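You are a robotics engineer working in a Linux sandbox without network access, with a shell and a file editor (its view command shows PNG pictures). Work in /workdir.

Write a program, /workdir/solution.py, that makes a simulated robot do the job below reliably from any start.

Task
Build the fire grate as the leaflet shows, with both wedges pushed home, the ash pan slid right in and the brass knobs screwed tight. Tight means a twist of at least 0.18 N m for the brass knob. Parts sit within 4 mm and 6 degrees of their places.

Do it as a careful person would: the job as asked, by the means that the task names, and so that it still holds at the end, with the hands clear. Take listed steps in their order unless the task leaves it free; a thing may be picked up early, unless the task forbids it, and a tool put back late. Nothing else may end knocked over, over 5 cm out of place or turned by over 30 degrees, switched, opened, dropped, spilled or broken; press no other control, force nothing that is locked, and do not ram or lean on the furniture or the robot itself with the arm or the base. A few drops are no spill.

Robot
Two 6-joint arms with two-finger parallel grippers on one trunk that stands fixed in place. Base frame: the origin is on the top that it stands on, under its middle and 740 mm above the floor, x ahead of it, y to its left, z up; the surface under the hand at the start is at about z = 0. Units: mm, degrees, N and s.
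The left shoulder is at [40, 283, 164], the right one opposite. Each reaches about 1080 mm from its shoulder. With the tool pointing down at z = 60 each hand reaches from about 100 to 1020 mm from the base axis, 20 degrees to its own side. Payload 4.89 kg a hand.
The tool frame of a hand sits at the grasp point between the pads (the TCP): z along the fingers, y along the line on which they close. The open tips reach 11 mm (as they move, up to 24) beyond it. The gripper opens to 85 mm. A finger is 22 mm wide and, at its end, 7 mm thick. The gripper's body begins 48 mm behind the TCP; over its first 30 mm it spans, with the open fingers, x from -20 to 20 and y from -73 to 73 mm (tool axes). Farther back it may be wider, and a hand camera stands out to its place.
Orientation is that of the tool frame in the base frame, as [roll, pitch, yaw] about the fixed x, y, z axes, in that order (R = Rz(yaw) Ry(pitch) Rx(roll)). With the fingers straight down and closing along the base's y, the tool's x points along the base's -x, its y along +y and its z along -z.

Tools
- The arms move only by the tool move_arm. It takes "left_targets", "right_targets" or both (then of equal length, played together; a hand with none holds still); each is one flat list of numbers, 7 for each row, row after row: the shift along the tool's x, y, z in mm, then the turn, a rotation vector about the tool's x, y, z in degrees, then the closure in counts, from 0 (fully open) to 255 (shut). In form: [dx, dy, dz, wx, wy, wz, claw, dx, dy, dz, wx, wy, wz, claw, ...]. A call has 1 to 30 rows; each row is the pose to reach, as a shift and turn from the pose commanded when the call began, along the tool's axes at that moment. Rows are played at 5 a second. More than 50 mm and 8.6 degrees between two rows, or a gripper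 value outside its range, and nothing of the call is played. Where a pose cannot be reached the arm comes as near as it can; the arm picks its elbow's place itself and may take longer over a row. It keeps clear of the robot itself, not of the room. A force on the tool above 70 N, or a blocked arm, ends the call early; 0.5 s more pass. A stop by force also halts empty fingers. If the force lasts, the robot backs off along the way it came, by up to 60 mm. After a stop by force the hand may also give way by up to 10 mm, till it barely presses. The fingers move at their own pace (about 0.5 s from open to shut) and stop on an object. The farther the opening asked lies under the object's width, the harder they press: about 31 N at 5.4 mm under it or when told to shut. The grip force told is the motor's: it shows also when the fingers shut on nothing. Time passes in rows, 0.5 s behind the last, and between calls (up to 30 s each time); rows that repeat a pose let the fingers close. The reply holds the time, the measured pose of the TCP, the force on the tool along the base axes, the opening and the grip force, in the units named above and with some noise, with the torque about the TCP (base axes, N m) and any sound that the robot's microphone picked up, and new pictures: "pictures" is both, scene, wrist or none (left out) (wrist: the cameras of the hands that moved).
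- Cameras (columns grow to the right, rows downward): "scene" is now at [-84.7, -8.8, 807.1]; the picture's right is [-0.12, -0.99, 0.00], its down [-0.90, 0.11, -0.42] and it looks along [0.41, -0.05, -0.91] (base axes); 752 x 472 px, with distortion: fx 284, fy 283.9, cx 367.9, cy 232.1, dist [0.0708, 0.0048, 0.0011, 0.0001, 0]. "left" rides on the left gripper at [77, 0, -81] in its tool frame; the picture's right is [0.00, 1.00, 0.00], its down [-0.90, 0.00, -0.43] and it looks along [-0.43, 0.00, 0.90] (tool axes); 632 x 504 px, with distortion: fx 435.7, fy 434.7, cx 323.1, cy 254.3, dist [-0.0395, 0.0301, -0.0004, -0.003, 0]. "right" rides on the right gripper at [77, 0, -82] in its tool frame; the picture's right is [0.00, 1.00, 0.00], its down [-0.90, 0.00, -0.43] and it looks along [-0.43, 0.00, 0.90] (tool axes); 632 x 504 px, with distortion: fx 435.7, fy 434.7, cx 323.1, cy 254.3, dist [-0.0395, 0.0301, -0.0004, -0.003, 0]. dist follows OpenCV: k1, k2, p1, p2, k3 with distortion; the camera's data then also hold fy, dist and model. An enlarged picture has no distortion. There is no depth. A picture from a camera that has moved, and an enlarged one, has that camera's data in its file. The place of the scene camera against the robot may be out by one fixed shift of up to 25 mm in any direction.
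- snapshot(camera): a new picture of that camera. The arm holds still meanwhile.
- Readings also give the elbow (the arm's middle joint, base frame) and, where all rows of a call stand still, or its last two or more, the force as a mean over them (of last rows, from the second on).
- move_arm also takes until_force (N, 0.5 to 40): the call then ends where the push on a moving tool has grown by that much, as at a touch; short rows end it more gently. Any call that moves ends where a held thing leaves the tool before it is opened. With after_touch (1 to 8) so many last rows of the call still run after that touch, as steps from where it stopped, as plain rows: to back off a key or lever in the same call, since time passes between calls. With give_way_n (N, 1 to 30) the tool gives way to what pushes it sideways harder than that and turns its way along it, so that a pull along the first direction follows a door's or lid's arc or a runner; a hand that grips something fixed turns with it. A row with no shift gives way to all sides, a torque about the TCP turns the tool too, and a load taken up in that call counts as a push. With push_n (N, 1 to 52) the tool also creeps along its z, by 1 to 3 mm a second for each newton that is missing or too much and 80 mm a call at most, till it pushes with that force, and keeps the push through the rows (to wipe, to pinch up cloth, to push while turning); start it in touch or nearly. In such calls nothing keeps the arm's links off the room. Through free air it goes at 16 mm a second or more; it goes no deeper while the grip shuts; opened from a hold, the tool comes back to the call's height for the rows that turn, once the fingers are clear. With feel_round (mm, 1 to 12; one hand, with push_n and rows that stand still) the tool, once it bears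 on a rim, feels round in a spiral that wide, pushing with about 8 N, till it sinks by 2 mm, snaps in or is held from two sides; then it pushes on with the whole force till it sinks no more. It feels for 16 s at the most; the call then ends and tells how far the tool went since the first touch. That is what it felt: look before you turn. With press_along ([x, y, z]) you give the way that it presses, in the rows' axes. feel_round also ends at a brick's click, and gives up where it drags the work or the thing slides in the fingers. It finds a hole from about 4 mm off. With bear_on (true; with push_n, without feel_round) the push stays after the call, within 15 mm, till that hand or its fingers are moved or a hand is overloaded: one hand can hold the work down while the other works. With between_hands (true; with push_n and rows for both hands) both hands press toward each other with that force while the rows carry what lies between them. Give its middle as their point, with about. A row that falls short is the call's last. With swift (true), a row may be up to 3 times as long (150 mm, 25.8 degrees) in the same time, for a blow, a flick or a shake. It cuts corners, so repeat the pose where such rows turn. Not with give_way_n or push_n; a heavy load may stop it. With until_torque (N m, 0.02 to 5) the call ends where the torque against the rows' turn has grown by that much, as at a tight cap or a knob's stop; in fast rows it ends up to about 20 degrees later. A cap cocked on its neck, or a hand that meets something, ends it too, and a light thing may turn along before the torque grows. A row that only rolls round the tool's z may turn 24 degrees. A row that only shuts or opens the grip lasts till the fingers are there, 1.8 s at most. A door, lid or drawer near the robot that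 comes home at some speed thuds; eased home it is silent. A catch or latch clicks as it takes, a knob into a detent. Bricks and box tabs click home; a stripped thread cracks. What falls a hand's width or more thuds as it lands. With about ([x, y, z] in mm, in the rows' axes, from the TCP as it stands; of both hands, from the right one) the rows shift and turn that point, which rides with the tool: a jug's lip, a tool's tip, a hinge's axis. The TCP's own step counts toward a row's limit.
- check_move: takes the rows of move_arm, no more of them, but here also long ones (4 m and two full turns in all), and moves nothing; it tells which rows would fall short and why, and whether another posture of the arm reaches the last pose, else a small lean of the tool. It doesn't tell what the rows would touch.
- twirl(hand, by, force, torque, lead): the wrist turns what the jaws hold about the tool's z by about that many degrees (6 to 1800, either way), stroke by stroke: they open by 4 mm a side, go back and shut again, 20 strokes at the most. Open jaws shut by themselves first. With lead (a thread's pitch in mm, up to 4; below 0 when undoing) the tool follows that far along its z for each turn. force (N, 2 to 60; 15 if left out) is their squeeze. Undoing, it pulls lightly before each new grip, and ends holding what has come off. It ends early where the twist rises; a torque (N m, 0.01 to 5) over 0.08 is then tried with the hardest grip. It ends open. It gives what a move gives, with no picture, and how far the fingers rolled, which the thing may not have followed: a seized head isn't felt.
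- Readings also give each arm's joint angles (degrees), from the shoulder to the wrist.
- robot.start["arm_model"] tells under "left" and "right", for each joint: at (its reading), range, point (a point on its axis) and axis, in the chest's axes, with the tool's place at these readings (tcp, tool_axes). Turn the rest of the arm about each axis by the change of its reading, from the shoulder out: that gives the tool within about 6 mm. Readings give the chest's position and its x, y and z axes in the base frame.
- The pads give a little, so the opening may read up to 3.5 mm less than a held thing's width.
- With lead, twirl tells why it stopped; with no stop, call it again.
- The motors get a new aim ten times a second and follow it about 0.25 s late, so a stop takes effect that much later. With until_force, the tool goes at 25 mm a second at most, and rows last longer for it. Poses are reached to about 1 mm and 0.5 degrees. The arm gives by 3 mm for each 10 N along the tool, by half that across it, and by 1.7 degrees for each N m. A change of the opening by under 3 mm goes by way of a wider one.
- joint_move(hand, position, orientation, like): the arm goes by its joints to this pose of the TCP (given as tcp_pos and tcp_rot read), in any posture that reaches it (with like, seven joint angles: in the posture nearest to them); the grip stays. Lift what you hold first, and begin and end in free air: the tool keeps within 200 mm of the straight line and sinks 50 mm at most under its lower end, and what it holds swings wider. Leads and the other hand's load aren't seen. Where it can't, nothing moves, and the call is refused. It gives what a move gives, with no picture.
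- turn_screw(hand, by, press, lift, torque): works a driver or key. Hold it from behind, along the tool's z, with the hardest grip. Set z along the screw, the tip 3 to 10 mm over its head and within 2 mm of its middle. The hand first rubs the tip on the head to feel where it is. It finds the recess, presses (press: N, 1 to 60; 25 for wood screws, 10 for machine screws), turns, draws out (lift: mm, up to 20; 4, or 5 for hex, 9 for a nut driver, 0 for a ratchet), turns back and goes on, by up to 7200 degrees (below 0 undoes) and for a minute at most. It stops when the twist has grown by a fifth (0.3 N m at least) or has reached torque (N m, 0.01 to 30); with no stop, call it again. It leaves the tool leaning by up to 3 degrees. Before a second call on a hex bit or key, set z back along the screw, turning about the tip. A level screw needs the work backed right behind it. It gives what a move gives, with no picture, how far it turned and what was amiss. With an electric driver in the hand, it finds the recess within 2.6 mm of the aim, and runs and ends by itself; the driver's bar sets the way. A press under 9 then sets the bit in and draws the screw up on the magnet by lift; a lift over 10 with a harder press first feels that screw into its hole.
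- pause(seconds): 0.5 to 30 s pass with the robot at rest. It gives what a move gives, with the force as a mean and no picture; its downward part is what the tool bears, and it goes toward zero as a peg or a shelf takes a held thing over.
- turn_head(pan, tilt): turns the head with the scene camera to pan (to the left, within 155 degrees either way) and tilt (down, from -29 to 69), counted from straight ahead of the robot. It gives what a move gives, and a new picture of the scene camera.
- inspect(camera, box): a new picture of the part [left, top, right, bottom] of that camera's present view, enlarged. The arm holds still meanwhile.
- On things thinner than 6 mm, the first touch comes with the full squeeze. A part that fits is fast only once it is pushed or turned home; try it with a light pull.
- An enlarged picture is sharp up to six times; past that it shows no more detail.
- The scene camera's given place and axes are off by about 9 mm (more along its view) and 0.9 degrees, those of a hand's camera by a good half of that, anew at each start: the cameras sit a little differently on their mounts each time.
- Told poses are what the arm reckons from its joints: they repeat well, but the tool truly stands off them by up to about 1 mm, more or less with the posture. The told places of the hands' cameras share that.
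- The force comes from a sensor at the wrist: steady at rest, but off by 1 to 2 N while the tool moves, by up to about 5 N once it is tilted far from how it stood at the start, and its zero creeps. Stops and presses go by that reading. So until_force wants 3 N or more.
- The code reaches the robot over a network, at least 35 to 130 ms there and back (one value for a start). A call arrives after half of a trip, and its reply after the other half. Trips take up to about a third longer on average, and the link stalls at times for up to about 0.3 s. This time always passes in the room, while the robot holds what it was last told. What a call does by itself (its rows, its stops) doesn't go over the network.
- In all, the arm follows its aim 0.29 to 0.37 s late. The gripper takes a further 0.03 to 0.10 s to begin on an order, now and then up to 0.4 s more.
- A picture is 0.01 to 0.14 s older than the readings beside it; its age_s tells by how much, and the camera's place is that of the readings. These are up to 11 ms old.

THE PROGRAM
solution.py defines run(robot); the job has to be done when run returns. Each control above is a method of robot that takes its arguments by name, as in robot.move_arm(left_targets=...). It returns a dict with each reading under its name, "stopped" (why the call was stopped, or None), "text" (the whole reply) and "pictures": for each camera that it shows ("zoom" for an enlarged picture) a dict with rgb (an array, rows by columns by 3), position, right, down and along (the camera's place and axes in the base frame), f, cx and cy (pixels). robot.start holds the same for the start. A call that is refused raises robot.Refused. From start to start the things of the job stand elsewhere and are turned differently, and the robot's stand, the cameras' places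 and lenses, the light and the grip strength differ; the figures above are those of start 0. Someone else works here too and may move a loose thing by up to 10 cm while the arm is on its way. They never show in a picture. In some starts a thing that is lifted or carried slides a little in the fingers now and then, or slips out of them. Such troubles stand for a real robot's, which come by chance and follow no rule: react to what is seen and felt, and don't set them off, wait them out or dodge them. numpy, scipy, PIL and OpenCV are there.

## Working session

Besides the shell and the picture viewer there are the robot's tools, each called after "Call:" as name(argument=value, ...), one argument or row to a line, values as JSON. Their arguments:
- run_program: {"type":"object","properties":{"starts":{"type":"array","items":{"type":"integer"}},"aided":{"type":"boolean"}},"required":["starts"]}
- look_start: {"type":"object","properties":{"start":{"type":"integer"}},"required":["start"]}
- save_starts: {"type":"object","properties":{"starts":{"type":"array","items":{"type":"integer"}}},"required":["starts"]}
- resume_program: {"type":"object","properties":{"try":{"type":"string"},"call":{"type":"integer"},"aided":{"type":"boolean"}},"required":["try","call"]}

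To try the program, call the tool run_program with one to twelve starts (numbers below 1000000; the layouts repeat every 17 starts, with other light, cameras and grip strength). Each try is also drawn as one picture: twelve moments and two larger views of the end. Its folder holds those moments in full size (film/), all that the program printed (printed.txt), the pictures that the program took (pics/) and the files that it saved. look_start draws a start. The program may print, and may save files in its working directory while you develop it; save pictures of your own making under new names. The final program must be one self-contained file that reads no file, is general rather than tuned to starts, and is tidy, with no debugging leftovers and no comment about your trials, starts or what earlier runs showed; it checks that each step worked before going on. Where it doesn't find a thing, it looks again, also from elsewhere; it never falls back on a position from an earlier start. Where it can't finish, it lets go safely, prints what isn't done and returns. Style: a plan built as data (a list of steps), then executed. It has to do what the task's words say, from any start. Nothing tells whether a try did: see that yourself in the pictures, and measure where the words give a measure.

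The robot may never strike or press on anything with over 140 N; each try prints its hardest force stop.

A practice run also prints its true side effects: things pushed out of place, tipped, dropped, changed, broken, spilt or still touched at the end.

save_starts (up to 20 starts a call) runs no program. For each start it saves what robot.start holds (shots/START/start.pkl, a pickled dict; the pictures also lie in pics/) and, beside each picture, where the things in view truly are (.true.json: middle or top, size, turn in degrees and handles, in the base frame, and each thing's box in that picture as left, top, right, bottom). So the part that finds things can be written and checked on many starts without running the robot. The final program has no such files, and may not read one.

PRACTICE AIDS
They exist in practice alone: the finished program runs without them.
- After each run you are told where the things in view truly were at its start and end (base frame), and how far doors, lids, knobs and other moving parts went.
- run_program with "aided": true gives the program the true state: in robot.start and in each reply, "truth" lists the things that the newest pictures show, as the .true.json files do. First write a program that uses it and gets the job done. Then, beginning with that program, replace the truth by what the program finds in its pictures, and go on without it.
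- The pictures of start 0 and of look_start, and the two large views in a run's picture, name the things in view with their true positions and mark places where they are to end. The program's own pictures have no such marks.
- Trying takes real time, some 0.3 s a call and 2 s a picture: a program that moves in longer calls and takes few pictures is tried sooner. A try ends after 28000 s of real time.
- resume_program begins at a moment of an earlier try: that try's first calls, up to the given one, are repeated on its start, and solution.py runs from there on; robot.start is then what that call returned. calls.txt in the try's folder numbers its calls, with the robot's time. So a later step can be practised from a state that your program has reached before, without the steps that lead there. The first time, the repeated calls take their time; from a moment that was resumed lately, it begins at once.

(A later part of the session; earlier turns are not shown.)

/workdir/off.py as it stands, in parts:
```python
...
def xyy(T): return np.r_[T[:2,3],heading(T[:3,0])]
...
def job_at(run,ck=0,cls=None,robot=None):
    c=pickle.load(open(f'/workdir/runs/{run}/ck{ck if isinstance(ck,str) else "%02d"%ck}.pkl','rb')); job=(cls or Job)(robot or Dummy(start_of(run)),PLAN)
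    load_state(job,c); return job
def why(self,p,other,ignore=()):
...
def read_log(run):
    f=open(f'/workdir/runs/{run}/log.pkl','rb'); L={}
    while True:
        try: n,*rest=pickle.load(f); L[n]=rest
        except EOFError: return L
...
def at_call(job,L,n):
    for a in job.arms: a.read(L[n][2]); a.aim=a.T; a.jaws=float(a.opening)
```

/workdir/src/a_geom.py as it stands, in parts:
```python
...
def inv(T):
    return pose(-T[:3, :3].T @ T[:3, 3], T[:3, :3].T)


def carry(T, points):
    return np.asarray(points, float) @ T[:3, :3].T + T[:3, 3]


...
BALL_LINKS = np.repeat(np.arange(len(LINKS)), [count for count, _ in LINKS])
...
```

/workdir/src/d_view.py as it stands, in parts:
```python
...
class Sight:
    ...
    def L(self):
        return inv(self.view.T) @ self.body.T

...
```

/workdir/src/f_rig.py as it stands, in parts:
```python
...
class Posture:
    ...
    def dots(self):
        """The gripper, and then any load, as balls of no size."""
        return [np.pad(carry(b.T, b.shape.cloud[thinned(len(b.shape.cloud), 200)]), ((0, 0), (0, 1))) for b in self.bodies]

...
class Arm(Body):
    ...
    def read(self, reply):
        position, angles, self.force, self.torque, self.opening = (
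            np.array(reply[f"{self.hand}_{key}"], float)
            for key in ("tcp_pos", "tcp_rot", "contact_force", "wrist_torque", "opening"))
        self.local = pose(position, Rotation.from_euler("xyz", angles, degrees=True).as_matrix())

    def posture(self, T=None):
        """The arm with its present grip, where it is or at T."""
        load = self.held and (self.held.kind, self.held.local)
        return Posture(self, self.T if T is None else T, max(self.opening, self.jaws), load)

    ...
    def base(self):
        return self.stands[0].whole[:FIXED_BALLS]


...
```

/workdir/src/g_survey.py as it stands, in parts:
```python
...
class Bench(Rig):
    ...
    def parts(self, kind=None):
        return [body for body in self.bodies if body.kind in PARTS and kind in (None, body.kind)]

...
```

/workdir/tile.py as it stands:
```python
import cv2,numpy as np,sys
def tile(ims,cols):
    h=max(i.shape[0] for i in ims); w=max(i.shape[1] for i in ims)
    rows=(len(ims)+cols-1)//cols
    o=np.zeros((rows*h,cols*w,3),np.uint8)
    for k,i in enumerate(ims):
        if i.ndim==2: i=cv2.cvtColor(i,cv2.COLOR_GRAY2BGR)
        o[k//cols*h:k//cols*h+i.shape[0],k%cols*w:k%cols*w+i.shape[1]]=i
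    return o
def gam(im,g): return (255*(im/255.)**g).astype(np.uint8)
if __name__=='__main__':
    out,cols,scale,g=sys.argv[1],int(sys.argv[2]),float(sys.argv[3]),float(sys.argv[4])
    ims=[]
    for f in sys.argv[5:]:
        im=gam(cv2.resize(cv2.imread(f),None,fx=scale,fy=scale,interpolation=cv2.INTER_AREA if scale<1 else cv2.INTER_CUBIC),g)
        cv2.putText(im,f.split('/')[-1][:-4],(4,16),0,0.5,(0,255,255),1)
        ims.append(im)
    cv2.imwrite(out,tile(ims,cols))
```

```bash
cd /workdir; cat src/j_job.py
```

```text
# ---------------------------------------------------------------------------
# Building the grate
# ---------------------------------------------------------------------------

# For each kind of part: how far above its place it can first touch, and the turns that leave it the same.
ENTRY = {"bar": 9, "keeper": 29, "fireback": 42, "post": 38, "plain rail": 67, "twisted rail": 21, "knob": 10}
ALIKE = {"bar": 180, "keeper": 180, "fireback": 180, "post": 90, "plain rail": 180, "twisted rail": 180, "knob": 30}
# How far off its place a part may look, and how far short of it one may be that is in but not yet home.
LEEWAY = (5.0, 5.0, 2.8)
SHORT = {"wedge": (-22, 0, 0), "pan": (0, -75, 3), "knob": (0, 0, 5)}
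PECKS = ((0, 0), (0, 0), (1.2, 0), (-1.2, 0), (0, 1.2), (0, -1.2))
WEDGE_PECKS = (0, 0, 0.6, -0.6, 1.2, -1.2, 1.8, -1.8)
WEDGE_BITE = 2.9
THREAD, THREAD_PITCH, TIGHT = 6.2, 1.0, 0.3
PAN_HANDLE_END, PAN_TILTS = 106.8, (0, 8, 16, 22, 28, 34, 40)
MOST_ATTEMPTS = 8


class Job(Handler):
    def __init__(self, robot, plan):
        super().__init__(robot)
        self.plan, self.done, self.watcher = plan, {}, None
        self.haunts += [Body(step.kind, step.goal, self.frame) for step in plan if not step.finishing]

    # What is where

    def occupant(self, step):
        """The part that sits in a step's place, or None."""
        alike, short = ALIKE.get(step.kind, 360), np.array(SHORT.get(step.kind, (0, 0, 0)))
        for part in self.parts(step.kind):
            L, corners = inv(self.frame.T @ step.goal) @ part.T, part.shape.corners
            off = carry(L @ turn(Z, -alike * round(heading(L[:3, 0]) / alike)), corners) - corners
            if part.on not in self.arms and np.all(np.abs(off - short / 2) < LEEWAY + 0.6 * np.abs(short)):
                return part
        return None

    def undone(self):
        return [step for step in self.plan if self.done.get(step.name) not in self.bodies]

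    def loose(self, kind=None):
        fitted = [self.occupant(step) for step in self.plan]
        return [part for part in self.parts(kind) if part not in fitted]

    def strays(self):
        """The loose parts that lie in the frame or against it or another part, the topmost first."""
        found = [part for part in self.loose()
                 if np.all(np.abs(carry(inv(self.frame.T), part.middle)[:2]) < (SIDE, SLOT))
                 or any(separation(part, other, 2) < 2 for other in (self.frame, *self.parts()) if other is not part)]
        return sorted(found, key=lambda part: -part.middle[2])

    # Measuring at the frame

    def watch(self, arm, point, tools):
        """Has the other hand look at a point from the side, clear of these poses of the working hand."""
        across = heading(tools[0][:3, 1])
        bearings = [across + angle for angle in (30, -30, 150, -150)]
        twirled = [tools[-1] @ turn(Z, yaw) for yaw in range(45, 360, 45) if self.current.kind == "knob"]
        postures = [arm.posture(T) for T in (*tools, *twirled, tools[-1] @ shift(z=-RETREAT))]
        found = self.aim_camera(arm.other, point, bearings, 35, 280 + self.current.shape.radius / 2, postures)
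        self.watcher = arm.other if found else None

    def dismiss_watcher(self):
        watcher, self.watcher = self.watcher, None
        if watcher:
            any(self.reach(watcher, stand.gripper.T) for stand in self.stands_clear_of(watcher, [watcher.other.posture()]))

    def close_views(self, arm, part):
        """Pictures of a part over or on the frame, with the frame fitted to them."""
        width, before = 220 + 1.6 * part.shape.radius, self.frame.T
        views = [self.snap(arm), self.zoom(part.middle, width)]
        views += [self.zoom(part.middle, width, self.watcher)] if self.watcher else []
        self.frame.local = flat(*before[:2, 3], heading(before[:3, 0]))
        scan(sights_of(views, [self.frame], self.bodies), sliding(self.frame, 8, 3), 2)
        sights = sights_of(views, [self.frame], self.bodies)
        adjust(sights, [Slack(self.frame, (3, 3, 0.7, 0.1, 0.1, 1.5)),
                        *(Slack(view, (1.5, 1.5, 1.5, 0.05, 0.05, 0.1)) for view in views[1:])])
        print('     frame', untwist(inv(before) @ self.frame.T), [round(support([s]), 2) for s in sights], *[untwist(v.local)[:3] for v in views[1:]])  #DBG
        if support(sights) < 0.5:
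            self.frame.local = before
            raise Trouble("the frame is not where it was")
        return views

    def measure_seat(self, arm, step, part):
        """Looks how a part sits, and returns its offset from its place."""
        views, fits, short = self.close_views(arm, part), [], np.abs(SHORT.get(part.kind, (0, 0, 0)))
        scan(sights_of(views, [part], self.bodies), Slack(part, (*short / 2, 0, 0, 0)), 2)
        L, rises = inv(step.goal) @ part.local, short[2] > 0
        for seated in (False, True):
            part.local = step.goal @ (flat(*L[:2, 3], heading(L[:3, 0]), rises * L[2, 3]) if seated else L)
            sights = sights_of(views, [part], self.bodies)
            adjust(sights, [Slack(part, (2, 2, 2 * rises, 0, 0, 1)) if seated else floating(part, 2, 1)], (4, 2.5, 1.5, 1))
            fits.append((support(sights) + 0.07 * seated, seated, part.local))
        share, _, part.local = max(fits)
        self.note('seat', views, [part, self.frame], [round(f[0], 2) for f in fits], untwist(inv(self.frame.T @ step.goal) @ part.T))  #DBG
        if share < 0.55 or self.occupant(step) is not part:
            raise Trouble(f"the {part.kind} is not seen in its place")
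        return carry(inv(self.frame.T @ step.goal), part.T[:3, 3])

    def lean_of_posts(self, views, goal):
        """How a rail or a knob has to be shifted and turned, in the frame's axes, to meet the tops of the posts."""
        posts = sorted((post for post in self.parts("post") if post.on is self.frame), key=lambda post: post.local[0, 3])
        for post in posts:
            adjust(sights_of(views, [post], self.bodies), [Slack(post, (0.1, 0.1, 0.3, 0.3, 0.3, 2), shift(z=20))])
        left, right = (carry(post.local, 125 * Z)[:2] for post in posts)
        x, y = left + (right - left) * (goal[0, 3] + SIDE) / (2 * SIDE)
        return flat(x, y, heading(right - left)) @ shift(*-goal[:2, 3])

    def line_up(self, arm, *ways):
        """Looks, and returns the tool's poses for the first of the held part's ways (in the frame's axes) with room."""
        part, lean = arm.held, np.eye(4)
        views = self.close_views(arm, part)
        self.check_grip(arm, views)
        if part.kind in ("plain rail", "twisted rail", "knob"):
            lean = self.lean_of_posts(views, ways[0][-1])
            print('     lean', (lean @ ways[0][-1] - ways[0][-1])[:2, 3], round(heading(lean[:3, 0]), 2))  #DBG
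        eccentric = np.linalg.norm(part.local[:2, 3]) + 25 * np.linalg.norm(part.local[:2, 2])
        for way in ways if part.kind != "knob" or eccentric < 5 else ():
            tools = [self.frame.T @ lean @ P @ inv(part.local) for P in way]
            if min(self.room_for(arm, [Posture(arm, T, arm.opening)]) for T in stepped(tools, 20)) > -1.5:
                break
        else:
            raise Trouble(f"the {part.kind} has slid too far in the fingers")
        if any(ball_gap(arm.posture(T).whole, arm.other.posture().whole) < OTHER_ARM_MARGIN
               for T in (*tools, tools[-1] @ shift(z=-RETREAT))):
            self.dismiss_watcher()
        return tools

    # Bringing parts

    def fetch(self, kind, ways):
        """Brings a part to the start of one of the ways (in the frame's axes). Returns the arm and that way."""
        for again in range(5):
            strays, parts = self.strays(), self.loose(kind)
            if not parts:
                raise Trouble(f"no {kind} was found")
            if strays and strays[0].kind != kind and self.shift_aside(strays[0]):
                continue
            placed = [Way([self.frame.T @ P for P in way.poses], way.cost) for way in ways]
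            move = (self.pick_up([part for part in strays if part in parts], placed, pass_upright=again)
                    or self.pick_up(parts, placed, pass_upright=again))
            if move:
                arm, tools = move.arm, [P @ move.grasp.hold for P in move.way.poses]
                self.travel(arm, tools[0], [arm.posture(T) for T in tools])
                self.watch(arm, (move.part.middle + carry(move.way.poses[-1], move.part.shape.middle)) / 2, tools)
                return arm, [inv(self.frame.T) @ P for P in move.way.poses]
            beside = [other for other in self.loose()
                      if other not in parts and separation(parts[0], other, ELBOW_ROOM) < ELBOW_ROOM - 5]
            if not any(map(self.shift_aside, parts)) and again and not any(self.shift_aside(b, parts) for b in beside):
                break
        self.failed.clear()
        raise Trouble(f"no hand can bring the {kind} to its place")

    def lower(self, step, short):
        """Fetches a part and lowers it until it rests, at most `short` above its place. Returns the arm."""
        heights = ENTRY[step.kind] + 22, ENTRY[step.kind] + 5, 0
        arm, way = self.fetch(step.kind, [Way([raised(step.goal @ turn(Z, yaw), height) for height in heights],
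                                              yaw * (step.kind == "fireback") / 60)
                                          for yaw in range(0, 360, ALIKE[step.kind])])
        for peck in PECKS:
            above, entry, home = self.line_up(arm, [shift(*peck) @ P for P in way])
            self.follow(arm, [raised(entry, 10), entry], pace=0.4)
            if not self.touch(arm, raised(entry, -10), 7, step=2):
                self.touch(arm, raised(home, -3), 7, step=4)
            self.say(arm, 'in', untwist(inv(home) @ arm.T))  #DBG
            if arm.T[2, 3] - home[2, 3] <= short:
                return arm
            self.follow(arm, [raised(arm.aim, above[2, 3] - arm.aim[2, 3])], pace=0.3)
        raise Trouble(f"the {step.kind} does not go in")

    def creep(self, arm, direction, distance):
        """Pushes in small steps until the hand has gone that far or meets a firm stop. True at a stop."""
        start, force = arm.T[:3, 3], arm.force
        if distance > 5 and self.touch(arm, pose((distance - 3) * direction) @ arm.aim, 8):
            return True
        for _ in range(20):
            firm = (force - arm.force) @ direction > 4
            if firm or (arm.T[:3, 3] - start) @ direction > distance - 0.45:
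                self.say(arm, 'crept', round(distance, 1), round((arm.T[:3, 3] - start) @ direction, 1), firm)  #DBG
                return firm
            self.play(arm, [pose(0.4 * direction) @ arm.aim] * 2)
        return False

    def reach_over(self, step):
        """Brings a hand over the part that is in a step's place, with the other one watching. Returns the move."""
        part = self.occupant(step)
        move = self.choose([part], [Way([raised(part.T, 60), part.T], 0)])
        if move is None:
            raise Trouble(f"no hand can get at the {part.kind}")
        self.failed.append((move.arm, part.T @ move.grasp.take))
        self.hover(move)
        self.failed.pop()
        self.watch(move.arm, part.middle, [part.T @ move.grasp.take])
        return move

    def twirl(self, arm, degrees):
        """Screws a knob on by so many degrees at most. True if it came tight."""
        reply = self.call("twirl", hand=arm.hand, by=degrees, force=20, torque=TIGHT, lead=THREAD_PITCH)
        arm.aim = arm.T
        return "torque asked for" in reply["text"]

    # The kinds of step

    def set_in(self, step):
        arm = self.lower(step, 2.0)
        self.let_go(arm, self.frame)
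        self.measure_seat(arm, step, self.current)

    def start_wedge(self, step):
        stages = ((-36, 25), (-36, 1.8), (-32, 1.8), (-18, 1.8), (-10, 0.6), (WEDGE_BITE, 0.6))
        arm, way = self.fetch("wedge", [Way([step.goal @ shift(x, 0, z) for x, z in stages], 0)])
        for aside in WEDGE_PECKS:
            above, entry, *inside, home = self.line_up(arm, [shift(y=aside) @ P for P in way])
            self.follow(arm, [raised(entry, 10), entry], pace=0.4)
            if not any(self.touch(arm, tool, 6) for tool in inside):
                break
            self.say(arm, 'wedge caught', aside)  #DBG
            self.follow(arm, [entry, above], pace=0.2)
        else:
            raise Trouble("the wedge does not go in")
        inward = (self.frame.T @ step.goal)[:3, 0]
        self.creep(arm, inward, (home - arm.T)[:3, 3] @ inward - 0.2)
        self.let_go(arm, self.frame)
        self.measure_seat(arm, step, self.current)

    def push_wedge(self, step):
        """Brings a wedge to where its taper takes up the play in the lug."""
        move, firm = self.reach_over(step), False
        inward = (self.frame.T @ step.goal)[:3, 0]
        for _ in range(6):
            short = WEDGE_BITE - self.measure_seat(move.arm, step, move.part)[0]
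            if -0.6 < short < (5 if firm else 0.6):
                return
            self.grip(move)
            firm = self.creep(move.arm, np.sign(short) * inward, abs(short))
            self.let_go(move.arm, self.frame)
        raise Trouble("the wedge does not come to rest in its place")

    def pan_way(self, tilt):
        """The pan's way in, by its rear bottom edge; a tilt lifts the handle over what stands before the frame."""
        lean = 24 * math.sin(math.radians(tilt))
        stages = ((-88 - lean, 80, tilt), (-88 - lean, 26, tilt), (-56 - lean, 9, tilt), (-54, 3, tilt),
                  (-32, 2, min(tilt, 13)), (-10, 2, min(tilt, 3)), (25, 1, 0))
        return Way([shift(0, y, z) @ turn(X, -angle) @ shift(0, -60) for y, z, angle in stages], 0)

    def clear_lane(self):
        """Chooses the tilt for the pan's way, and moves loose parts out of that way."""
        options, movable = [], [part for part in self.loose() if part.kind not in TOPPLING]
        for tilt in PAN_TILTS:
            lane = [Body("pan", self.frame.T @ P) for P in stepped(self.pan_way(tilt).poses, 15)]
            inside = [body for body in self.bodies if self.frame not in (body, body.on) and body.kind != "pan"
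                      and min(separation(pan, body, 6) for pan in lane) < (6 if body in movable else 4)]
            options.append((tilt / 8 + sum(3 if body in movable else 100 for body in inside), tilt, inside, lane))
        _, tilt, inside, lane = min(options, key=lambda option: option[0])
        if any(self.shift_aside(body, lane) for body in inside if body in movable):
            return self.clear_lane()
        return tilt

    def start_pan(self, step):
        least = self.clear_lane()
        arm, _ = self.fetch("pan", [self.pan_way(least)])
        tools = self.line_up(arm, *(self.pan_way(tilt).poses for tilt in PAN_TILTS if tilt >= least))
        self.follow(arm, tools[:1], pace=0.4)
        for done, tool in enumerate(tools[1:]):
            if self.touch(arm, tool, 8, step=5) and gap(arm.T, tool)[0] > 3:
                self.say(arm, 'pan stop', done, untwist(inv(tool) @ arm.T))  #DBG
                self.follow(arm, tools[done::-1], pace=0.2)
                raise Trouble("the pan met something on its way in")
        self.let_go(arm, self.frame)
        self.measure_seat(arm, step, self.current)

    def push_pan(self, step):
        """Pushes the pan against its stop, with shut fingers at its handle."""
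        self.current = pan = self.occupant(step)
        short, options = -carry(inv(self.frame.T @ step.goal), pan.T[:3, 3])[1], []
        handle = pose(carry(pan.T, -PAN_HANDLE_END * Y) * (1, 1, 0), self.frame.T[:3, :3])
        for arm, lean, yaw in product(self.arms, (0, 15, -15, 30), (90, -90)):
            tool = shift(0, -PAD, 6 + abs(lean) / 6) @ turn(X, lean) @ flat(0, 0, yaw, finger_reach(0)) @ DOWN
            tools = [handle @ shift(y=-7) @ tool @ shift(z=-RETREAT), *(handle @ shift(y=y) @ tool for y in (-7, short))]
            room = self.room_for(arm, [Posture(arm, T, 0) for T in stepped(tools, 15)], pan)
            options.append((abs(lean) / 10 + math.dist(arm.T[:3, 3], pan.middle) / 200 + gap(arm.T, tools[0])[1] / 100
                            - room + 100 * (room <= 0), arm, tools))
        _, arm, (above, behind, home) = min(options, key=lambda option: option[0])
        self.set_jaws(arm, 0)
        self.travel(arm, above, [arm.posture(behind), arm.posture(home)])
        self.watch(arm, pan.middle, [above, home, behind])
        if not self.touch(arm, behind, 6, step=5):
            self.touch(arm, pose(6 * handle[:3, 1]) @ home, 8, step=2)
        self.say(arm, 'pan home', untwist(inv(home) @ arm.T))  #DBG
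        pan.put(self.frame.T @ step.goal @ shift(y=min(0, (arm.T - home)[:3, 3] @ handle[:3, 1])), self.frame)
        self.follow(arm, [behind, above], pace=0.6)
        self.open_wide(arm)
        if self.measure_seat(arm, step, pan)[1] < -1.5:
            raise Trouble("the pan stopped short")

    def start_knob(self, step):
        arm = self.lower(step, THREAD + 1.3)
        self.twirl(arm, 540)
        self.let_go(arm, self.frame)
        self.current.local = raised(step.goal, self.current.local[2, 3] - step.goal[2, 3])
        self.measure_seat(arm, step, self.current)

    def tighten_knob(self, step):
        """Screws a knob down until the twist says twice running that it is tight."""
        move = self.reach_over(step)
        arm, knob = move.arm, move.part
        knob.put(pose(carry(self.frame.T @ step.goal, self.measure_seat(arm, step, knob)))
                 @ turn(Z, heading(knob.T[:3, 0])), self.frame)
        self.grip(move)
        tight = any(self.twirl(arm, 1200) and self.twirl(arm, 60) for _ in range(5))
        self.let_go(arm, self.frame)
        knob.local = step.goal
        if self.measure_seat(arm, step, knob)[2] > 1.5 or not tight:
            raise Trouble("the knob is not tight")

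    # Working through the plan

    def perform(self, step):
        if step.finishing or not self.occupant(step):
            step.action(self, step)
        self.done[step.name] = self.occupant(step)
        self.dismiss_watcher()

    def review(self, spot):
        """Frees the hands, and brings what is known about the things around a spot up to date."""
        self.watcher = None
        self.free_hands()
        self.take_stock(spot)
        loose = self.loose()
        for part in self.parts():
            part.put(part.T, None if part in loose else self.frame)
        self.done = {name: part for name, part in self.done.items() if part not in loose}

    def attempt(self, action, *arguments):
        """Does something, and returns whether it went as planned."""
        try:
            action(*arguments)
        except Exception as fault:
            print("Trouble:", fault)
            self.blame(fault)  #DBG
            return False
        return True

    def carry_out(self):
        attempts, calm = Counter(), True
        while self.undone():
            if self.checkpoint(self.undone()[0], calm): return  #DBG
            calm = calm or self.attempt(self.review, self.current.middle)
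            step = self.undone()[0]
            attempts[step.name] += 1
            if attempts[step.name] > MOST_ATTEMPTS:
                return
            calm = calm and self.attempt(self.perform, step)
            if not self.undone():
                calm = self.attempt(self.review, self.frame.middle)


# `goal` is a part's place in the frame's axes. A finishing step works on the part that is already there.
Step = namedtuple("Step", "name kind goal action finishing", defaults=[False])


def in_and_home(name, kind, goal, start, finish):
    return [Step(f"{name} in", kind, goal, start), Step(f"{name} home", kind, goal, finish, finishing=True)]


PLAN = [
    *(Step(f"bar {n + 4}", "bar", flat(NOTCH * n, 0, 90, 43), Job.set_in) for n in (-3, 3, -2, 2, -1, 1, 0)),
    Step("keeper", "keeper", shift(z=57.7), Job.set_in),
    *in_and_home("left wedge", "wedge", flat(-147, 0, 0, 65.8), Job.start_wedge, Job.push_wedge),
    *in_and_home("right wedge", "wedge", flat(147, 0, 180, 65.8), Job.start_wedge, Job.push_wedge),
    Step("fireback", "fireback", shift(0, SLOT, 40), Job.set_in),
    *in_and_home("ash pan", "pan", shift(0, 12), Job.start_pan, Job.push_pan),
    Step("left post", "post", shift(-SIDE, FRONT, 18), Job.set_in),
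    Step("right post", "post", shift(SIDE, FRONT, 18), Job.set_in),
    Step("plain rail", "plain rail", shift(0, FRONT, 80), Job.set_in),
    Step("twisted rail", "twisted rail", shift(0, FRONT, 126), Job.set_in),
    *in_and_home("left knob", "knob", shift(-SIDE, FRONT, 138), Job.start_knob, Job.tighten_knob),
    *in_and_home("right knob", "knob", shift(SIDE, FRONT, 138), Job.start_knob, Job.tighten_knob),
]


def run(robot):
    job = Job(robot, PLAN)
    if job.attempt(job.survey):
        job.carry_out()
    if not job.attempt(job.free_hands):
        job.attempt(job.free_hands)
    undone = [step.name for step in job.undone()]
    print("Not done: " + ", ".join(undone) if undone else "The grate is built.")
```

```bash
cd /workdir; cat off.py; cat src/y_dev.py; for r in 020_start35 020_start37 021_start52; do echo == $r; grep -n -B8 -A4 leant runs/$r/printed.txt; done
```

```text
import pickle,sys,time,glob,os
for f in sorted(glob.glob('/workdir/src/[a-w]_*.py')): exec(compile(open(f).read(),f,'exec'))
from tile import tile,gam
np.set_printoptions(suppress=True,precision=2,linewidth=170)
M0=twist([77,0,-81,-20,-20,88.38])
KIN={h:Kinematics(h,(60,420*(1 if h=='left' else -1),164)) for h in HANDS}
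def told(p):
    u,_,w=np.linalg.svd(np.c_[p['right'],p['down'],p['along']]); return pose(p['position'],u@w)
def load(run):
    L=pickle.load(open(f'/workdir/runs/{run}/log.pkl','rb'))
    mounts={h:Body('mount',M0.copy()) for h in HANDS}; mounts['scene']=Body('mount',told(L[0]['pic']))
    st=pickle.load(open(f'/workdir/shots/{run.split("start")[1]}/start.pkl','rb'))
    V=[]
    for l in L:
        both=l.get('both') or {h:pose(st[h+'_tcp_pos'])@DOWN for h in HANDS}
        balls=np.vstack([KIN[h].balls(KIN[h].joints(both[h]),both[h]) for h in HANDS])
        gs=[Body('gripper',both[h]) for h in HANDS]
        for g in gs: g.shape=gripper_shape(85)
        tool=np.eye(4) if l['cam']=='scene' else pose(l['tcp'][:3,3],told(l['pic'])[:3,:3]@M0[:3,:3].T)
        v=View(l['pic'],tool,mounts[l['cam']],balls,gs); v.tag=l['tag']; v.cam=l['cam']; v.told=told(l['pic']); V.append(v)
    return V,mounts
def draw(v,bodies,g=.7,screens=None):
    im=gam(v.rgb[...,::-1],g).copy(); m=v.clear.copy()
    for b in v.grippers: v.paint(m,b.shape.solids,b.T,0)
    im[cv2.morphologyEx(m,cv2.MORPH_GRADIENT,np.ones((2,2)))>0]=(255,0,255)
    for s in sights_of([v],bodies,bodies if screens is None else screens):
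        uv,_,_,ok=s.project()
        for q,o in zip(uv[ok],s.outline[ok]): cv2.circle(im,tuple(int(round(a*16)) for a in q),14,(0,0,255) if o else (0,255,0),-1,cv2.LINE_AA,4)
    return im
def xyy(T): return np.r_[T[:2,3],heading(T[:3,0])]
def loadcal(s):
    V,M=load(f'006_start{s}'); m,F=pickle.load(open('/workdir/cal.pkl','rb'))[s]
    for k in M: M[k].local=m[k]
    return V,M,Body('frame',F)
def ray(v,u,w): return v.T[:3,3],unit(v.T[:3,:3]@np.r_[((u,w)-v.centre)/v.focal,1])
def tri(*o):
    A=np.zeros((3,3));b=np.zeros(3)
    for n,u,w in o:
        c,d=ray(n,u,w); P=np.eye(3)-np.outer(d,d); A+=P; b+=P@c
    return np.linalg.solve(A,b)
def on(v,u,w,ax=2,val=0):
    c,d=ray(v,u,w); return c+d*(val-c[ax])/d[ax]
import json
class Dummy:
    class Refused(Exception): pass
    def __init__(s,start): s.start=start
def start_of(run):
    p=f'/workdir/runs/{run}/start.pkl'
    return pickle.load(open(p if os.path.exists(p) else f'/workdir/shots/{run.split("start")[1]}/start.pkl','rb'))
def pic(path):
    d=json.load(open(path[:-4]+'.json')); d['rgb']=cv2.imread(path)[...,::-1].copy(); return d
def pic_views(job,run,lo,hi):
    V=[]
    for f in sorted(glob.glob(f'/workdir/runs/{run}/pics/*.png'))[3:][lo:hi]:
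        p=pic(f); cam=f.split('_')[-1][:-4]
        for a in job.arms: a.local=camera_pose(p)@inv(a.nominal_mount) if a.hand==cam else a.stands[0].gripper.T
        V.append(job.view(p,{a.hand:a for a in job.arms}.get(cam))); V[-1].cam=cam
    return V
RESUME,LAST=None,99
exec(compile(open('/workdir/src/y_dev.py').read(),'y_dev','exec')); np.set_printoptions(precision=1)
def job_at(run,ck=0,cls=None,robot=None):
    c=pickle.load(open(f'/workdir/runs/{run}/ck{ck if isinstance(ck,str) else "%02d"%ck}.pkl','rb')); job=(cls or Job)(robot or Dummy(start_of(run)),PLAN)
    load_state(job,c); return job
def why(self,p,other,ignore=()):
    if p.q is None: return 'reach'
    balls,dots,whole=p.balls,np.vstack(p.dots),p.whole; moving=balls[BALL_LINKS>0]; m=np.minimum(p.q-JOINT_LOW,JOINT_HIGH-p.q)
    r={'joint%d'%m.argmin():5*(m.min()-2),'wall':self.wall-(whole[6:,1]+whole[6:,3]).max()-LINK_MARGIN,'table':(moving[:,2]-moving[:,3]).min()-LINK_MARGIN,
       'wrist':ball_gap(dots,balls[BALL_LINKS<6])-LINK_MARGIN,'own':ball_gap(np.r_[p.dots[0],balls[BALL_LINKS>4]],balls[BALL_LINKS<3])-OWN_ARM_MARGIN,'other':ball_gap(whole,other)-OTHER_ARM_MARGIN}
    for i,b in enumerate(self.bodies):
        if b not in ignore and b.on not in self.arms:
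            r[b.kind+str(i)]=min(separation(x,b,30) for x in p.bodies); l=carry(inv(b.T),moving[:,:3])
            r['link-'+b.kind+str(i)]=(np.maximum(b.shape.distance(l),np.linalg.norm((np.abs(l-b.shape.middle)-b.shape.half).clip(0),axis=1))-moving[:,3]).min()-LINK_MARGIN
    k=min(r,key=r.get); return '%s:%.0f'%(k,r[k])
def load_views(d):
    V=[]
    for png,f,c,clear,T,gs in d:
        G=[Body('gripper',g) for g,o in gs]
        for g,(_,o) in zip(G,gs): g.shape=gripper_shape(round(o))
        v=View(dict(rgb=cv2.imdecode(png,1),f=f[0],fy=f[1],cx=c[0],cy=c[1]),T,Body('mount',np.eye(4)),[],G); v.clear=np.unpackbits(clear).reshape(v.clear.shape); V.append(v)
    return V
def read_log(run):
    f=open(f'/workdir/runs/{run}/log.pkl','rb'); L={}
    while True:
        try: n,*rest=pickle.load(f); L[n]=rest
        except EOFError: return L
def show_log(run,lo,hi):
    for n,(name,kw,r) in read_log(run).items():
        if lo<=n<=hi and name in('move_arm','twirl'):
            h=kw.get('hand') or [k for k in kw if 'targets' in k][0].split('_')[0]
            print(n,name,h,len(kw.get(h+'_targets',[]))//7,kw.get('until_force',''),r['time'],r[h+'_tcp_pos'],'F',r[h+'_contact_force'],'w',r[h+'_opening'],r[h+'_finger_force'],(r['stopped'] or '')[:70])
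def at_call(job,L,n):
    for a in job.arms: a.read(L[n][2]); a.aim=a.T; a.jaws=float(a.opening)


# ---- development harness ----
import pickle, time, os, traceback
np.set_printoptions(suppress=True, precision=1, linewidth=200)
class Counting:
    def __init__(s, robot, n): s.r, s.n, s.start, s.Refused, s.last = robot, n, robot.start, robot.Refused, {}
    def __getattr__(s, name):
        def f(**kw):
            s.n += 1
            r = getattr(s.r, name)(**kw)
            if 'left_tcp_pos' in r: s.last = r
            s.truth = r.get('truth') or []
            with open('log.pkl', 'ab') as fh: pickle.dump((s.n, name, kw, {k: ({c: {a: b for a, b in p.items() if a != 'rgb'} for c, p in v.items()} if k == 'pictures' else v) for k, v in r.items()}), fh)
            if name not in ('snapshot', 'inspect'):
                extra = [l[:230] for l in r['text'].split('\n') if not l.startswith(('left_', 'right_', 'time', 'chest', 'head', 'left joints', 'right joints', 'stops so', 'hardest press'))]
                if extra: print('      [%d]' % s.n, *[e.replace('the force on the tool changed by as much as was asked; the commanded pose now lies on the row\'s line, as far along as the tool got', 'touch') for e in extra])
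            return r
        return f
def _note(self, tag, views, bodies, *info):
    print('    ', tag, self.robot.n, *info); ims = []
    for v in views:
        im = np.zeros((504, 752, 3), np.uint8); im[:v.size[1], :v.size[0]] = (255 * (v.rgb[..., ::-1] / 255.) ** .7)
        for s in sights_of([v], bodies, self.bodies):
            uv, _, _, ok = s.project()
            for q, o in zip(uv[ok], s.outline[ok]): cv2.circle(im, tuple(int(round(a * 16)) for a in q), 13, ((0, 0, 255) if s.body is bodies[0] else (255, 128, 0)) if o else (0, 255, 0), -1, cv2.LINE_AA, 4)
        ims.append(im[:, :v.size[0]])
    cv2.imwrite('o%04d_%s.jpg' % (self.robot.n, tag), np.hstack(ims))
def _say(self, arm, tag, *info): print('    ', tag, self.robot.n, *info, 'F', arm.force, 'M', (arm.torque * 100).round(), 'w', arm.opening)
def _tell(self, m): print('   move', m.part.kind, m.part.T[:3, 3].round(), m.arm.hand, 'at', m.grasp.hold[:3, 3], 'z', m.grasp.take[:3, 2], 'open', m.opening, 'cost %.1f' % m.cost)
def _blame(self, e): print('   @', self.robot.n, '/'.join(f.name for f in traceback.extract_tb(e.__traceback__)[1:]), '' if isinstance(e, Trouble) else 'BUG ' + traceback.format_exc()[-400:])
def dump_views(views): return [(cv2.imencode('.png', v.rgb)[1], v.focal, v.centre, np.packbits(v.clear), v.T, [(g.T, g.shape.solids[0][:, 1].min() * 2) for g in v.grippers]) for v in views]
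def _dump(self, tag, views): pickle.dump(dict(lost=[(b.kind, b.T) for b in self.lost], bodies=[(b.kind, b.T) for b in self.bodies], table=self.table.T, views=dump_views(views)), open('%s%04d.pkl' % (tag, self.robot.n), 'wb')) if self.lost else None
def _checkpoint(job, step, calm):
    B = job.bodies; i = [s.name for s in PLAN].index(step.name)
    if any(a.held for a in job.arms): B = B + job.arms
    name = 'ck%02d.pkl' % i if calm else 'ck%02d_%d.pkl' % (i, job.robot.n)
    pickle.dump(dict(n=job.robot.n, step=i, calm=calm, bodies=[(b.kind, b.local, b.on and B.index(b.on)) for b in job.bodies], table=job.table.T, wall=job.wall, head=job.head.T,
                     lost=[(b.kind, b.T) for b in job.lost], done={k: B.index(b) for k, b in job.done.items() if b in B}, current=job.current.T, taken_from=job.taken_from, haunts=[(b.kind, b.T) for b in job.haunts if not b.on],
                     arms=[(a.mount.T, a.aim, a.jaws) for a in job.arms], last={k: v for k, v in job.robot.last.items() if k not in ('pictures', 'truth')}), open(name, 'wb'))
    print('CK', name[2:-4], step.name, 'call', job.robot.n, 't', job.robot.last.get('time'), 'cpu', round(time.process_time()))
    return i >= LAST
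Rig.note, Rig.say, Rig.tell, Rig.blame, Rig.dump, Rig.checkpoint = _note, _say, _tell, _blame, _dump, _checkpoint
def load_state(job, c):
    B = job.bodies = [Body(k, T) for k, T, _ in c['bodies']]
    for b, (_, _, on) in zip(B, c['bodies']):
        b.on = None if on is None else (B + job.arms)[on]
        if b.on in job.arms: b.on.held = b
        if b.kind in ('frame', 'leaflet'): setattr(job, b.kind, b)
    job.table.local, job.wall, job.head.local = c['table'], c['wall'], c['head']
    for a, (m, aim, jaws) in zip(job.arms, c['arms']): a.read(c['last']); a.mount.local, a.aim, a.jaws = m, aim, jaws
    job.haunts = [Body(s.kind, s.goal, job.frame) for s in PLAN if not s.finishing] + [Body(*x) for x in c.get('haunts', [])]
    job.lost = [Body(*x) for x in c.get('lost', [])]; job.current = Body('knob', c.get('current', job.frame.T)); job.taken_from = c.get('taken_from')
    job.done = {k: B[i] for k, i in c['done'].items()} if 'done' in c else {s.name: job.occupant(s) for s in PLAN}
real_run = run
def run(robot):
    try:
        if not RESUME:
            pickle.dump(dict(robot.start), open('start.pkl', 'wb'))
            if 'experiment' not in globals(): return real_run(Counting(robot, 0))
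            job = Job(Counting(robot, 0), PLAN); job.survey()
        else:
            c = pickle.load(open(RESUME, 'rb')); robot = Counting(robot, c['n']); robot.start = pickle.load(open(os.path.dirname(RESUME) + '/start.pkl', 'rb')); pickle.dump(robot.start, open('start.pkl', 'wb')); robot.last = c['last']
            job = Job(robot, PLAN); load_state(job, c)
            if not c.get('calm', True): job.attempt(job.review, job.current.middle)
        if 'experiment' in globals(): experiment(job)
        job.carry_out(); print('undone', [s.name for s in job.undone()][:3])
    except Exception: print(traceback.format_exc())
    finally: print((' ' * 100 + '\n') * 40)
== 020_start35
73-      [174] stopped in row 2 (right hand): touch
74-     in 174 [-0.2 -0.2 -0.5 -0.  -0.1  0. ] F [-2.  -0.9 -0.6] M [ 12. -33.  -6.] w 11.9
75-     frame [-0.3  0.5  0.2  0.   0.  -0. ] [0.95, 0.96, 0.94] [-0.2 -0.2 -0. ] [ 0.5  0.3 -0. ]
76-     seat 180 [0.88, 0.95] [  -0.3   -0.1    0.    -0.    -0.  -179.7]
77-CK 06 bar 4 call 181 t 374.4 cpu 55
78-   move bar [134. 288.   0.] left at [-6.2  0.  31.3] z [ 0.5 -0.2 -0.9] open 33.8 cost 6.2
79-     look 186 0.94 [-0.2  0.2  0.   0.   0.  -0. ]
80-     down 188 [ 0.1 -0.1  0.2  0.   0.1  0. ] F [ 3.7 -1.4 -1. ] M [22. 56.  3.] w 33.7
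81:      [190] the left upper arm leant on something, up to 4 N
82-     lifted 190 F [ 3.1 -1.1 -5.3] M [20. 33. -6.] w 11.9
83-     frame [ 0.3 -0.4 -0.2  0.   0.  -0. ] [0.96, 0.94, 0.96] [0.  0.2 0. ] [-0.2 -0.8 -0.4]
84-     grip 195 [0.67, 0.78] [-0.4 -0.  -1.1  0.2  4.1 -0. ]
85-      [198] stopped in row 2 (left hand): touch
== 020_start37
73-      [176] stopped in row 2 (left hand): touch
74-     in 176 [ 0.1  0.3 -0.2  0.1 -0.1  0.1] F [ 0.3 -0.9 -1.1] M [16.  4. -4.] w 11.8
75-     frame [ 0.2  0.1  0.  -0.  -0.  -0. ] [0.92, 0.94, 0.95] [-0.4 -0.9  0.4] [-0.9 -0.3 -1. ]
76-     seat 182 [0.89, 0.97] [ -0.    0.3   0.   -0.   -0.  179.9]
77-CK 06 bar 4 call 183 t 369.3 cpu 44
78-   move bar [118. 265.   0.] left at [-6.2  0.  31.3] z [ 0.5 -0.2 -0.9] open 33.8 cost 6.4
79-     look 186 0.97 [ 0.3  0.8  0.   0.   0.  -0.1]
80-     down 188 [-0.   0.3  0.2 -0.3 -0.  -0.2] F [ 1.4 -1.4 -0.5] M [ 22.  24. -10.] w 33.7
81:      [190] the left upper arm leant on something, up to 5 N
82-     lifted 190 F [ 1.6 -2.5 -7.2] M [ 14. -21.  -4.] w 11.8
83:      [191] the left upper arm leant on something, up to 5 N
84-     frame [ 0.3 -0.2 -0.6  0.  -0.  -0. ] [0.95, 0.94, 0.93] [-0.2 -0.6  0.7] [-0.9  0.6 -0.1]
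85-     grip 195 [0.73, 0.85] [ 0.3  0.1 -1.  -0.2  4.   0.1]
86-      [198] stopped in row 2 (left hand): touch
87-     in 198 [-0.6 -0.4 -0.4 -0.2  0.  -0.2] F [ 0.1 -1.2 -0.7] M [ 16.  22. -13.] w 11.8
== 021_start52
83-      [205] stopped in row 2 (right hand): touch
84-     in 205 [ 0.3 -0.2 -0.3  0.1 -0.  -0.1] F [ 0.3 -0.1 -1.8] M [3. 6. 1.] w 12.2
85-     frame [ 0.1 -0.2  0.3  0.   0.   0. ] [0.88, 0.96, 0.96] [-0.2 -0.4 -0.1] [-0.1  0.  -0.7]
86-     seat 211 [0.96, 1.0] [-0.1  0.1  0.   0.  -0.   0.2]
87-CK 06 bar 4 call 212 t 469.5 cpu 62
88-   move bar [134. 288.   0.] left at [-6.2  0.  31.3] z [ 0.5 -0.2 -0.9] open 33.8 cost 6.3
89-     look 216 0.86 [ 0.2  0.3  0.   0.   0.  -0.1]
90-     down 218 [ 0.2 -0.7 -0.2  0.5  0.   0.1] F [ 0.1 -0.4 -0.1] M [3. 2. 2.] w 33.9
91:      [220] the left upper arm leant on something, up to 5 N
92-     lifted 220 F [-0.6  0.1 -7.3] M [ -1. -34.  -8.] w 12.2
93-Trouble: DEV drop at [293.3 189.6 122.3]
94-   @ 223 staged/perform/set_in/lower/fetch/travel/dropping 
95-CK 06_223 bar 4 call 223 t 496.9 cpu 65
```

```bash
cd /workdir; cat > t64.py <<'E'
exec(open('off.py').read())
for run,ck,ns in (('020_start35',6,range(183,193)),('020_start37',6,range(184,193)),('021_start52',6,range(214,222))):
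    job=job_at(run,ck); L=read_log(run); print(run,'wall',round(job.wall,1),'table',xyy(job.table.T))
    for n in ns:
        name,kw,r=L[n]
        if name!='move_arm': continue
        at_call(job,L,n); a=job.arms[0]; p=a.posture()
        b=p.balls; i=(b[:,1]+b[:,3]).argmax()
        print(n,list(kw)[0],np.array(r['left_tcp_pos']),np.array(r['left_joint angles']),'elbow',r['left_elbow'],'max y ball',BALL_LINKS[i],b[i],round(b[i,1]+b[i,3]-job.wall,1),why(job,p,a.other.posture().whole,job.parts()), 'LEANT' if 'leant' in r['text'] else '')
        balls=p.balls; own=np.r_[p.dots[0],balls[BALL_LINKS>4]]; base=balls[BALL_LINKS<3]
        D=cdist(own[:,:3],base[:,:3])-own[:,3:]-base[:,3]; i,j=np.unravel_index(D.argmin(),D.shape)
        print('      own',round(D.min(),1),carry(inv(a.T),own[i,:3]),own[i,3],BALL_LINKS[j],base[j])
E
python t64.py
```

```text
020_start35 wall 597.3 table [300.  -10.6   0.1]
183 right_targets [515.3 270.7 331.8] [ 2.  -4.4  0.  96.5 92.3 90.1 -0.1] elbow [27.0, 413.8, 588.0] max y ball 0 [ 60.1 420.1  14.   68. ] -109.2 mast0:30 
      own 285.8 [ 100.   -12.2 -242. ] 46.0 2 [ 25.3 261.2 545.4  58. ]
184 left_targets [323.5 251.2 193.9] [  9.  -15.1   0.  122.9  90.5  92.  -93.2] elbow [-50.1, 430.0, 573.9] max y ball 0 [ 60.1 420.1  14.   68. ] -109.2 mast0:30 
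      own 172.7 [  0.  -56.    4.6] 0.0 1 [ 43.3 314.8 167.3  63. ]
185 left_targets [175.8 269.8  95.5] [  14.2  -19.3    0.   141.9   91.2   94.  -170. ] elbow [-77.9, 448.1, 564.9] max y ball 3 [-81.1 435.2 565.1  63. ] -99.2 joint5:15 
      own 82.3 [ -5.5 -49.   10.6] 0.0 0 [ 60.1 420.1  94.   68. ]
187 left_targets [160.  275.9  66.3] [  14.3  -18.9    0.   146.9   97.    94.5 -170.5] elbow [-74.9, 447.0, 566.1] max y ball 3 [-78.5 434.8 566.   63. ] -99.6 joint5:12 
      own 65.6 [-56.   -5.5 -84. ] 0.0 1 [ 33.8 316.7 167.3  63. ]
188 left_targets [139.8 283.9  30.8] [  13.3  -17.1    0.   153.   104.8   94.7 -171. ] elbow [-63.0, 441.9, 570.1] max y ball 3 [-66.7 429.6 570.   63. ] -104.8 joint5:10 
      own 48.4 [-56.   -5.5 -84. ] 0.0 1 [ 35.5 316.3 167.3  63. ]
189 left_targets [140.  283.8  31.1] [  13.3  -17.3    0.   153.   104.8   94.7 -170.9] elbow [-65.1, 441.9, 569.8] max y ball 3 [-68.1 430.  569.6  63. ] -104.3 joint5:11 
      own 48.3 [-56.   -5.5 -84. ] 0.0 1 [ 35.4 316.3 167.3  63. ]
190 left_targets [153.9 278.   85.5] [  14.   -23.2    0.   145.7   91.7   94.5 -170.5] elbow [-104.1, 454.1, 554.9] max y ball 3 [-107.3  441.2  554.6   63. ] -93.1 joint5:13 LEANT
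      own 59.8 [-56.   -5.5 -84. ] 0.0 1 [ 34.3 316.6 167.3  63. ]
191 left_targets [365.3  17.  104.4] [  32.1   22.     0.    98.2   91.8   79.3 -161.2] elbow [191.0, 330.0, 557.9] max y ball 0 [ 60.1 420.1  14.   68. ] -109.2 frame2:29 
      own 284.5 [ -98.5  -21.  -239.8] 46.0 2 [ 95.9 208.6 518.8  58. ]
192 right_targets [365.2  16.9 104.5] [  32.2   21.9    0.    98.2   91.8   79.3 -161.2] elbow [191.0, 330.0, 557.9] max y ball 0 [ 60.1 420.1  14.   68. ] -109.2 frame2:30 
      own 284.5 [ -98.5  -21.1 -239.8] 46.0 2 [ 95.8 208.6 518.8  58. ]
020_start37 wall 547.6 table [330.5 -60.4  -0.1]
184 left_targets [293.8 149.3 161.5] [ 24.4  -3.6   0.  118.5  91.5  86.3 -81.7] elbow [33.0, 425.0, 588.1] max y ball 0 [ 60.1 420.   14.   68. ] -59.6 mast0:30 
      own 208.7 [  7.5 -56.    4.6] 0.0 1 [ -6.1 274.3 164.   63. ]
185 left_targets [161.7 250.2  95.6] [  17.5  -19.4    0.   141.9   91.    90.6 -163.7] elbow [-77.1, 455.9, 565.0] max y ball 3 [-80.2 443.4 565.   63. ] -41.2 mast0:30 
      own 75.3 [-16.2 -77.  -36.9] 0.0 1 [ 44.  369.1 170.7  63. ]
187 left_targets [144.9 254.2  67. ] [  17.2  -19.1    0.   146.8   96.3   90.1 -163.8] elbow [-75.1, 454.0, 566.2] max y ball 3 [-78.8 442.  565.5  63. ] -42.6 mast0:30 
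      own 64.6 [-56.   -5.5 -84. ] 0.0 1 [ 12.9 267.1 164.   63. ]
188 left_targets [123.8 260.5  30.8] [  17.2  -17.1    0.   152.8  104.3   90.1 -163.8] elbow [-61.2, 450.0, 570.1] max y ball 3 [-64.8 437.8 570.3  63. ] -46.8 own:16 
      own 47.8 [-56.   -5.5 -84. ] 0.0 1 [ 12.7 267.2 164.   63. ]
189 left_targets [124.  260.5  30.9] [  17.5  -17.     0.   152.7  104.3   90.3 -163.9] elbow [-61.0, 450.9, 570.0] max y ball 3 [-63.8 438.  570.6  63. ] -46.5 own:17 
      own 48.5 [-56.   -5.5 -84. ] 0.0 1 [ 12.  267.4 164.   63. ]
190 left_targets [138.7 256.1  85.6] [  17.5  -23.5    0.   145.8   91.5   90.3 -163.8] elbow [-104.1, 463.9, 554.0] max y ball 3 [-107.9  451.9  553.6   63. ] -32.7 wall:25 LEANT
      own 59.6 [-56.   -5.5 -84. ] 0.0 1 [ 12.1 267.4 164.   63. ]
191 left_targets [421.4 -26.7 103.7] [  30.6   28.4    0.    89.    91.5   74.  -150.6] elbow [230.9, 311.0, 538.0] max y ball 0 [ 60.1 420.   14.   68. ] -59.6 frame2:29 LEANT
      own 288.2 [ -92.8  -39.  -238.7] 46.0 2 [153.1 179.1 537.5  58. ]
192 right_targets [421.4 -26.8 103.7] [  30.6   28.4    0.    89.    91.5   74.  -150.6] elbow [230.9, 311.0, 538.0] max y ball 0 [ 60.1 420.   14.   68. ] -59.6 frame2:29 
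      own 288.2 [ -92.8  -39.1 -238.7] 46.0 2 [153.1 179.  537.5  58. ]
021_start52 wall 599.1 table [298.5  -8.9  -0. ]
214 left_targets [323.2 252.2 193.8] [  8.9 -15.    0.  122.8  90.4  92.1 -93.4] elbow [-50.2, 430.0, 575.0] max y ball 0 [ 60.  420.1  14.   68. ] -111.0 mast0:30 
      own 172.1 [  0.  -56.    4.6] 0.0 1 [ 43.5 314.7 167.3  63. ]
215 left_targets [175.5 269.7  95.1] [  14.3  -19.5    0.   142.1   91.5   94.  -170.1] elbow [-79.2, 448.0, 565.0] max y ball 3 [-82.7 435.9 564.5  63. ] -100.2 joint5:15 
      own 82.4 [ -5.5 -49.   10.6] 0.0 0 [ 60.  420.1  94.   68. ]
217 left_targets [159.4 275.8  66.7] [  14.   -19.1    0.   147.    96.8   94.4 -170.7] elbow [-77.1, 447.1, 565.9] max y ball 3 [-79.9 434.6 565.6  63. ] -101.5 joint5:12 
      own 64.9 [-56.   -5.5 -84. ] 0.0 1 [ 34.  316.6 167.3  63. ]
218 left_targets [139.6 284.7  31.2] [  13.6  -17.     0.   152.8  104.6   95.  -170.8] elbow [-62.3, 441.8, 570.0] max y ball 3 [-65.5 430.  570.4  63. ] -106.1 joint5:11 
      own 48.7 [-56.   -5.5 -84. ] 0.0 1 [ 34.9 316.4 167.3  63. ]
219 left_targets [139.7 284.6  31.4] [  13.6  -17.2    0.   152.9  104.6   95.  -170.8] elbow [-63.9, 443.0, 569.9] max y ball 3 [-66.9 430.4 570.   63. ] -105.7 joint5:11 
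      own 48.6 [-56.   -5.5 -84. ] 0.0 1 [ 34.8 316.5 167.3  63. ]
220 left_targets [153.7 278.4  85.5] [  14.3  -23.3    0.   145.7   91.8   94.7 -170.3] elbow [-105.0, 455.0, 554.0] max y ball 3 [-108.1  442.4  554.2   63. ] -93.6 joint5:14 LEANT
      own 59.8 [-56.   -5.5 -84. ] 0.0 1 [ 33.6 316.8 167.3  63. ]
221 left_targets [296.4 188.5 135.4] [  20.1  -10.6    0.   129.1  103.7   89.5 -166.1] elbow [-16.1, 439.9, 582.0] max y ball 3 [-20.  428.2 581.8  63. ] -107.9 mast0:30 
      own 200.9 [-100.   -12.4 -241.9] 46.0 2 [-24.5 280.7 331.1  58. ]
```

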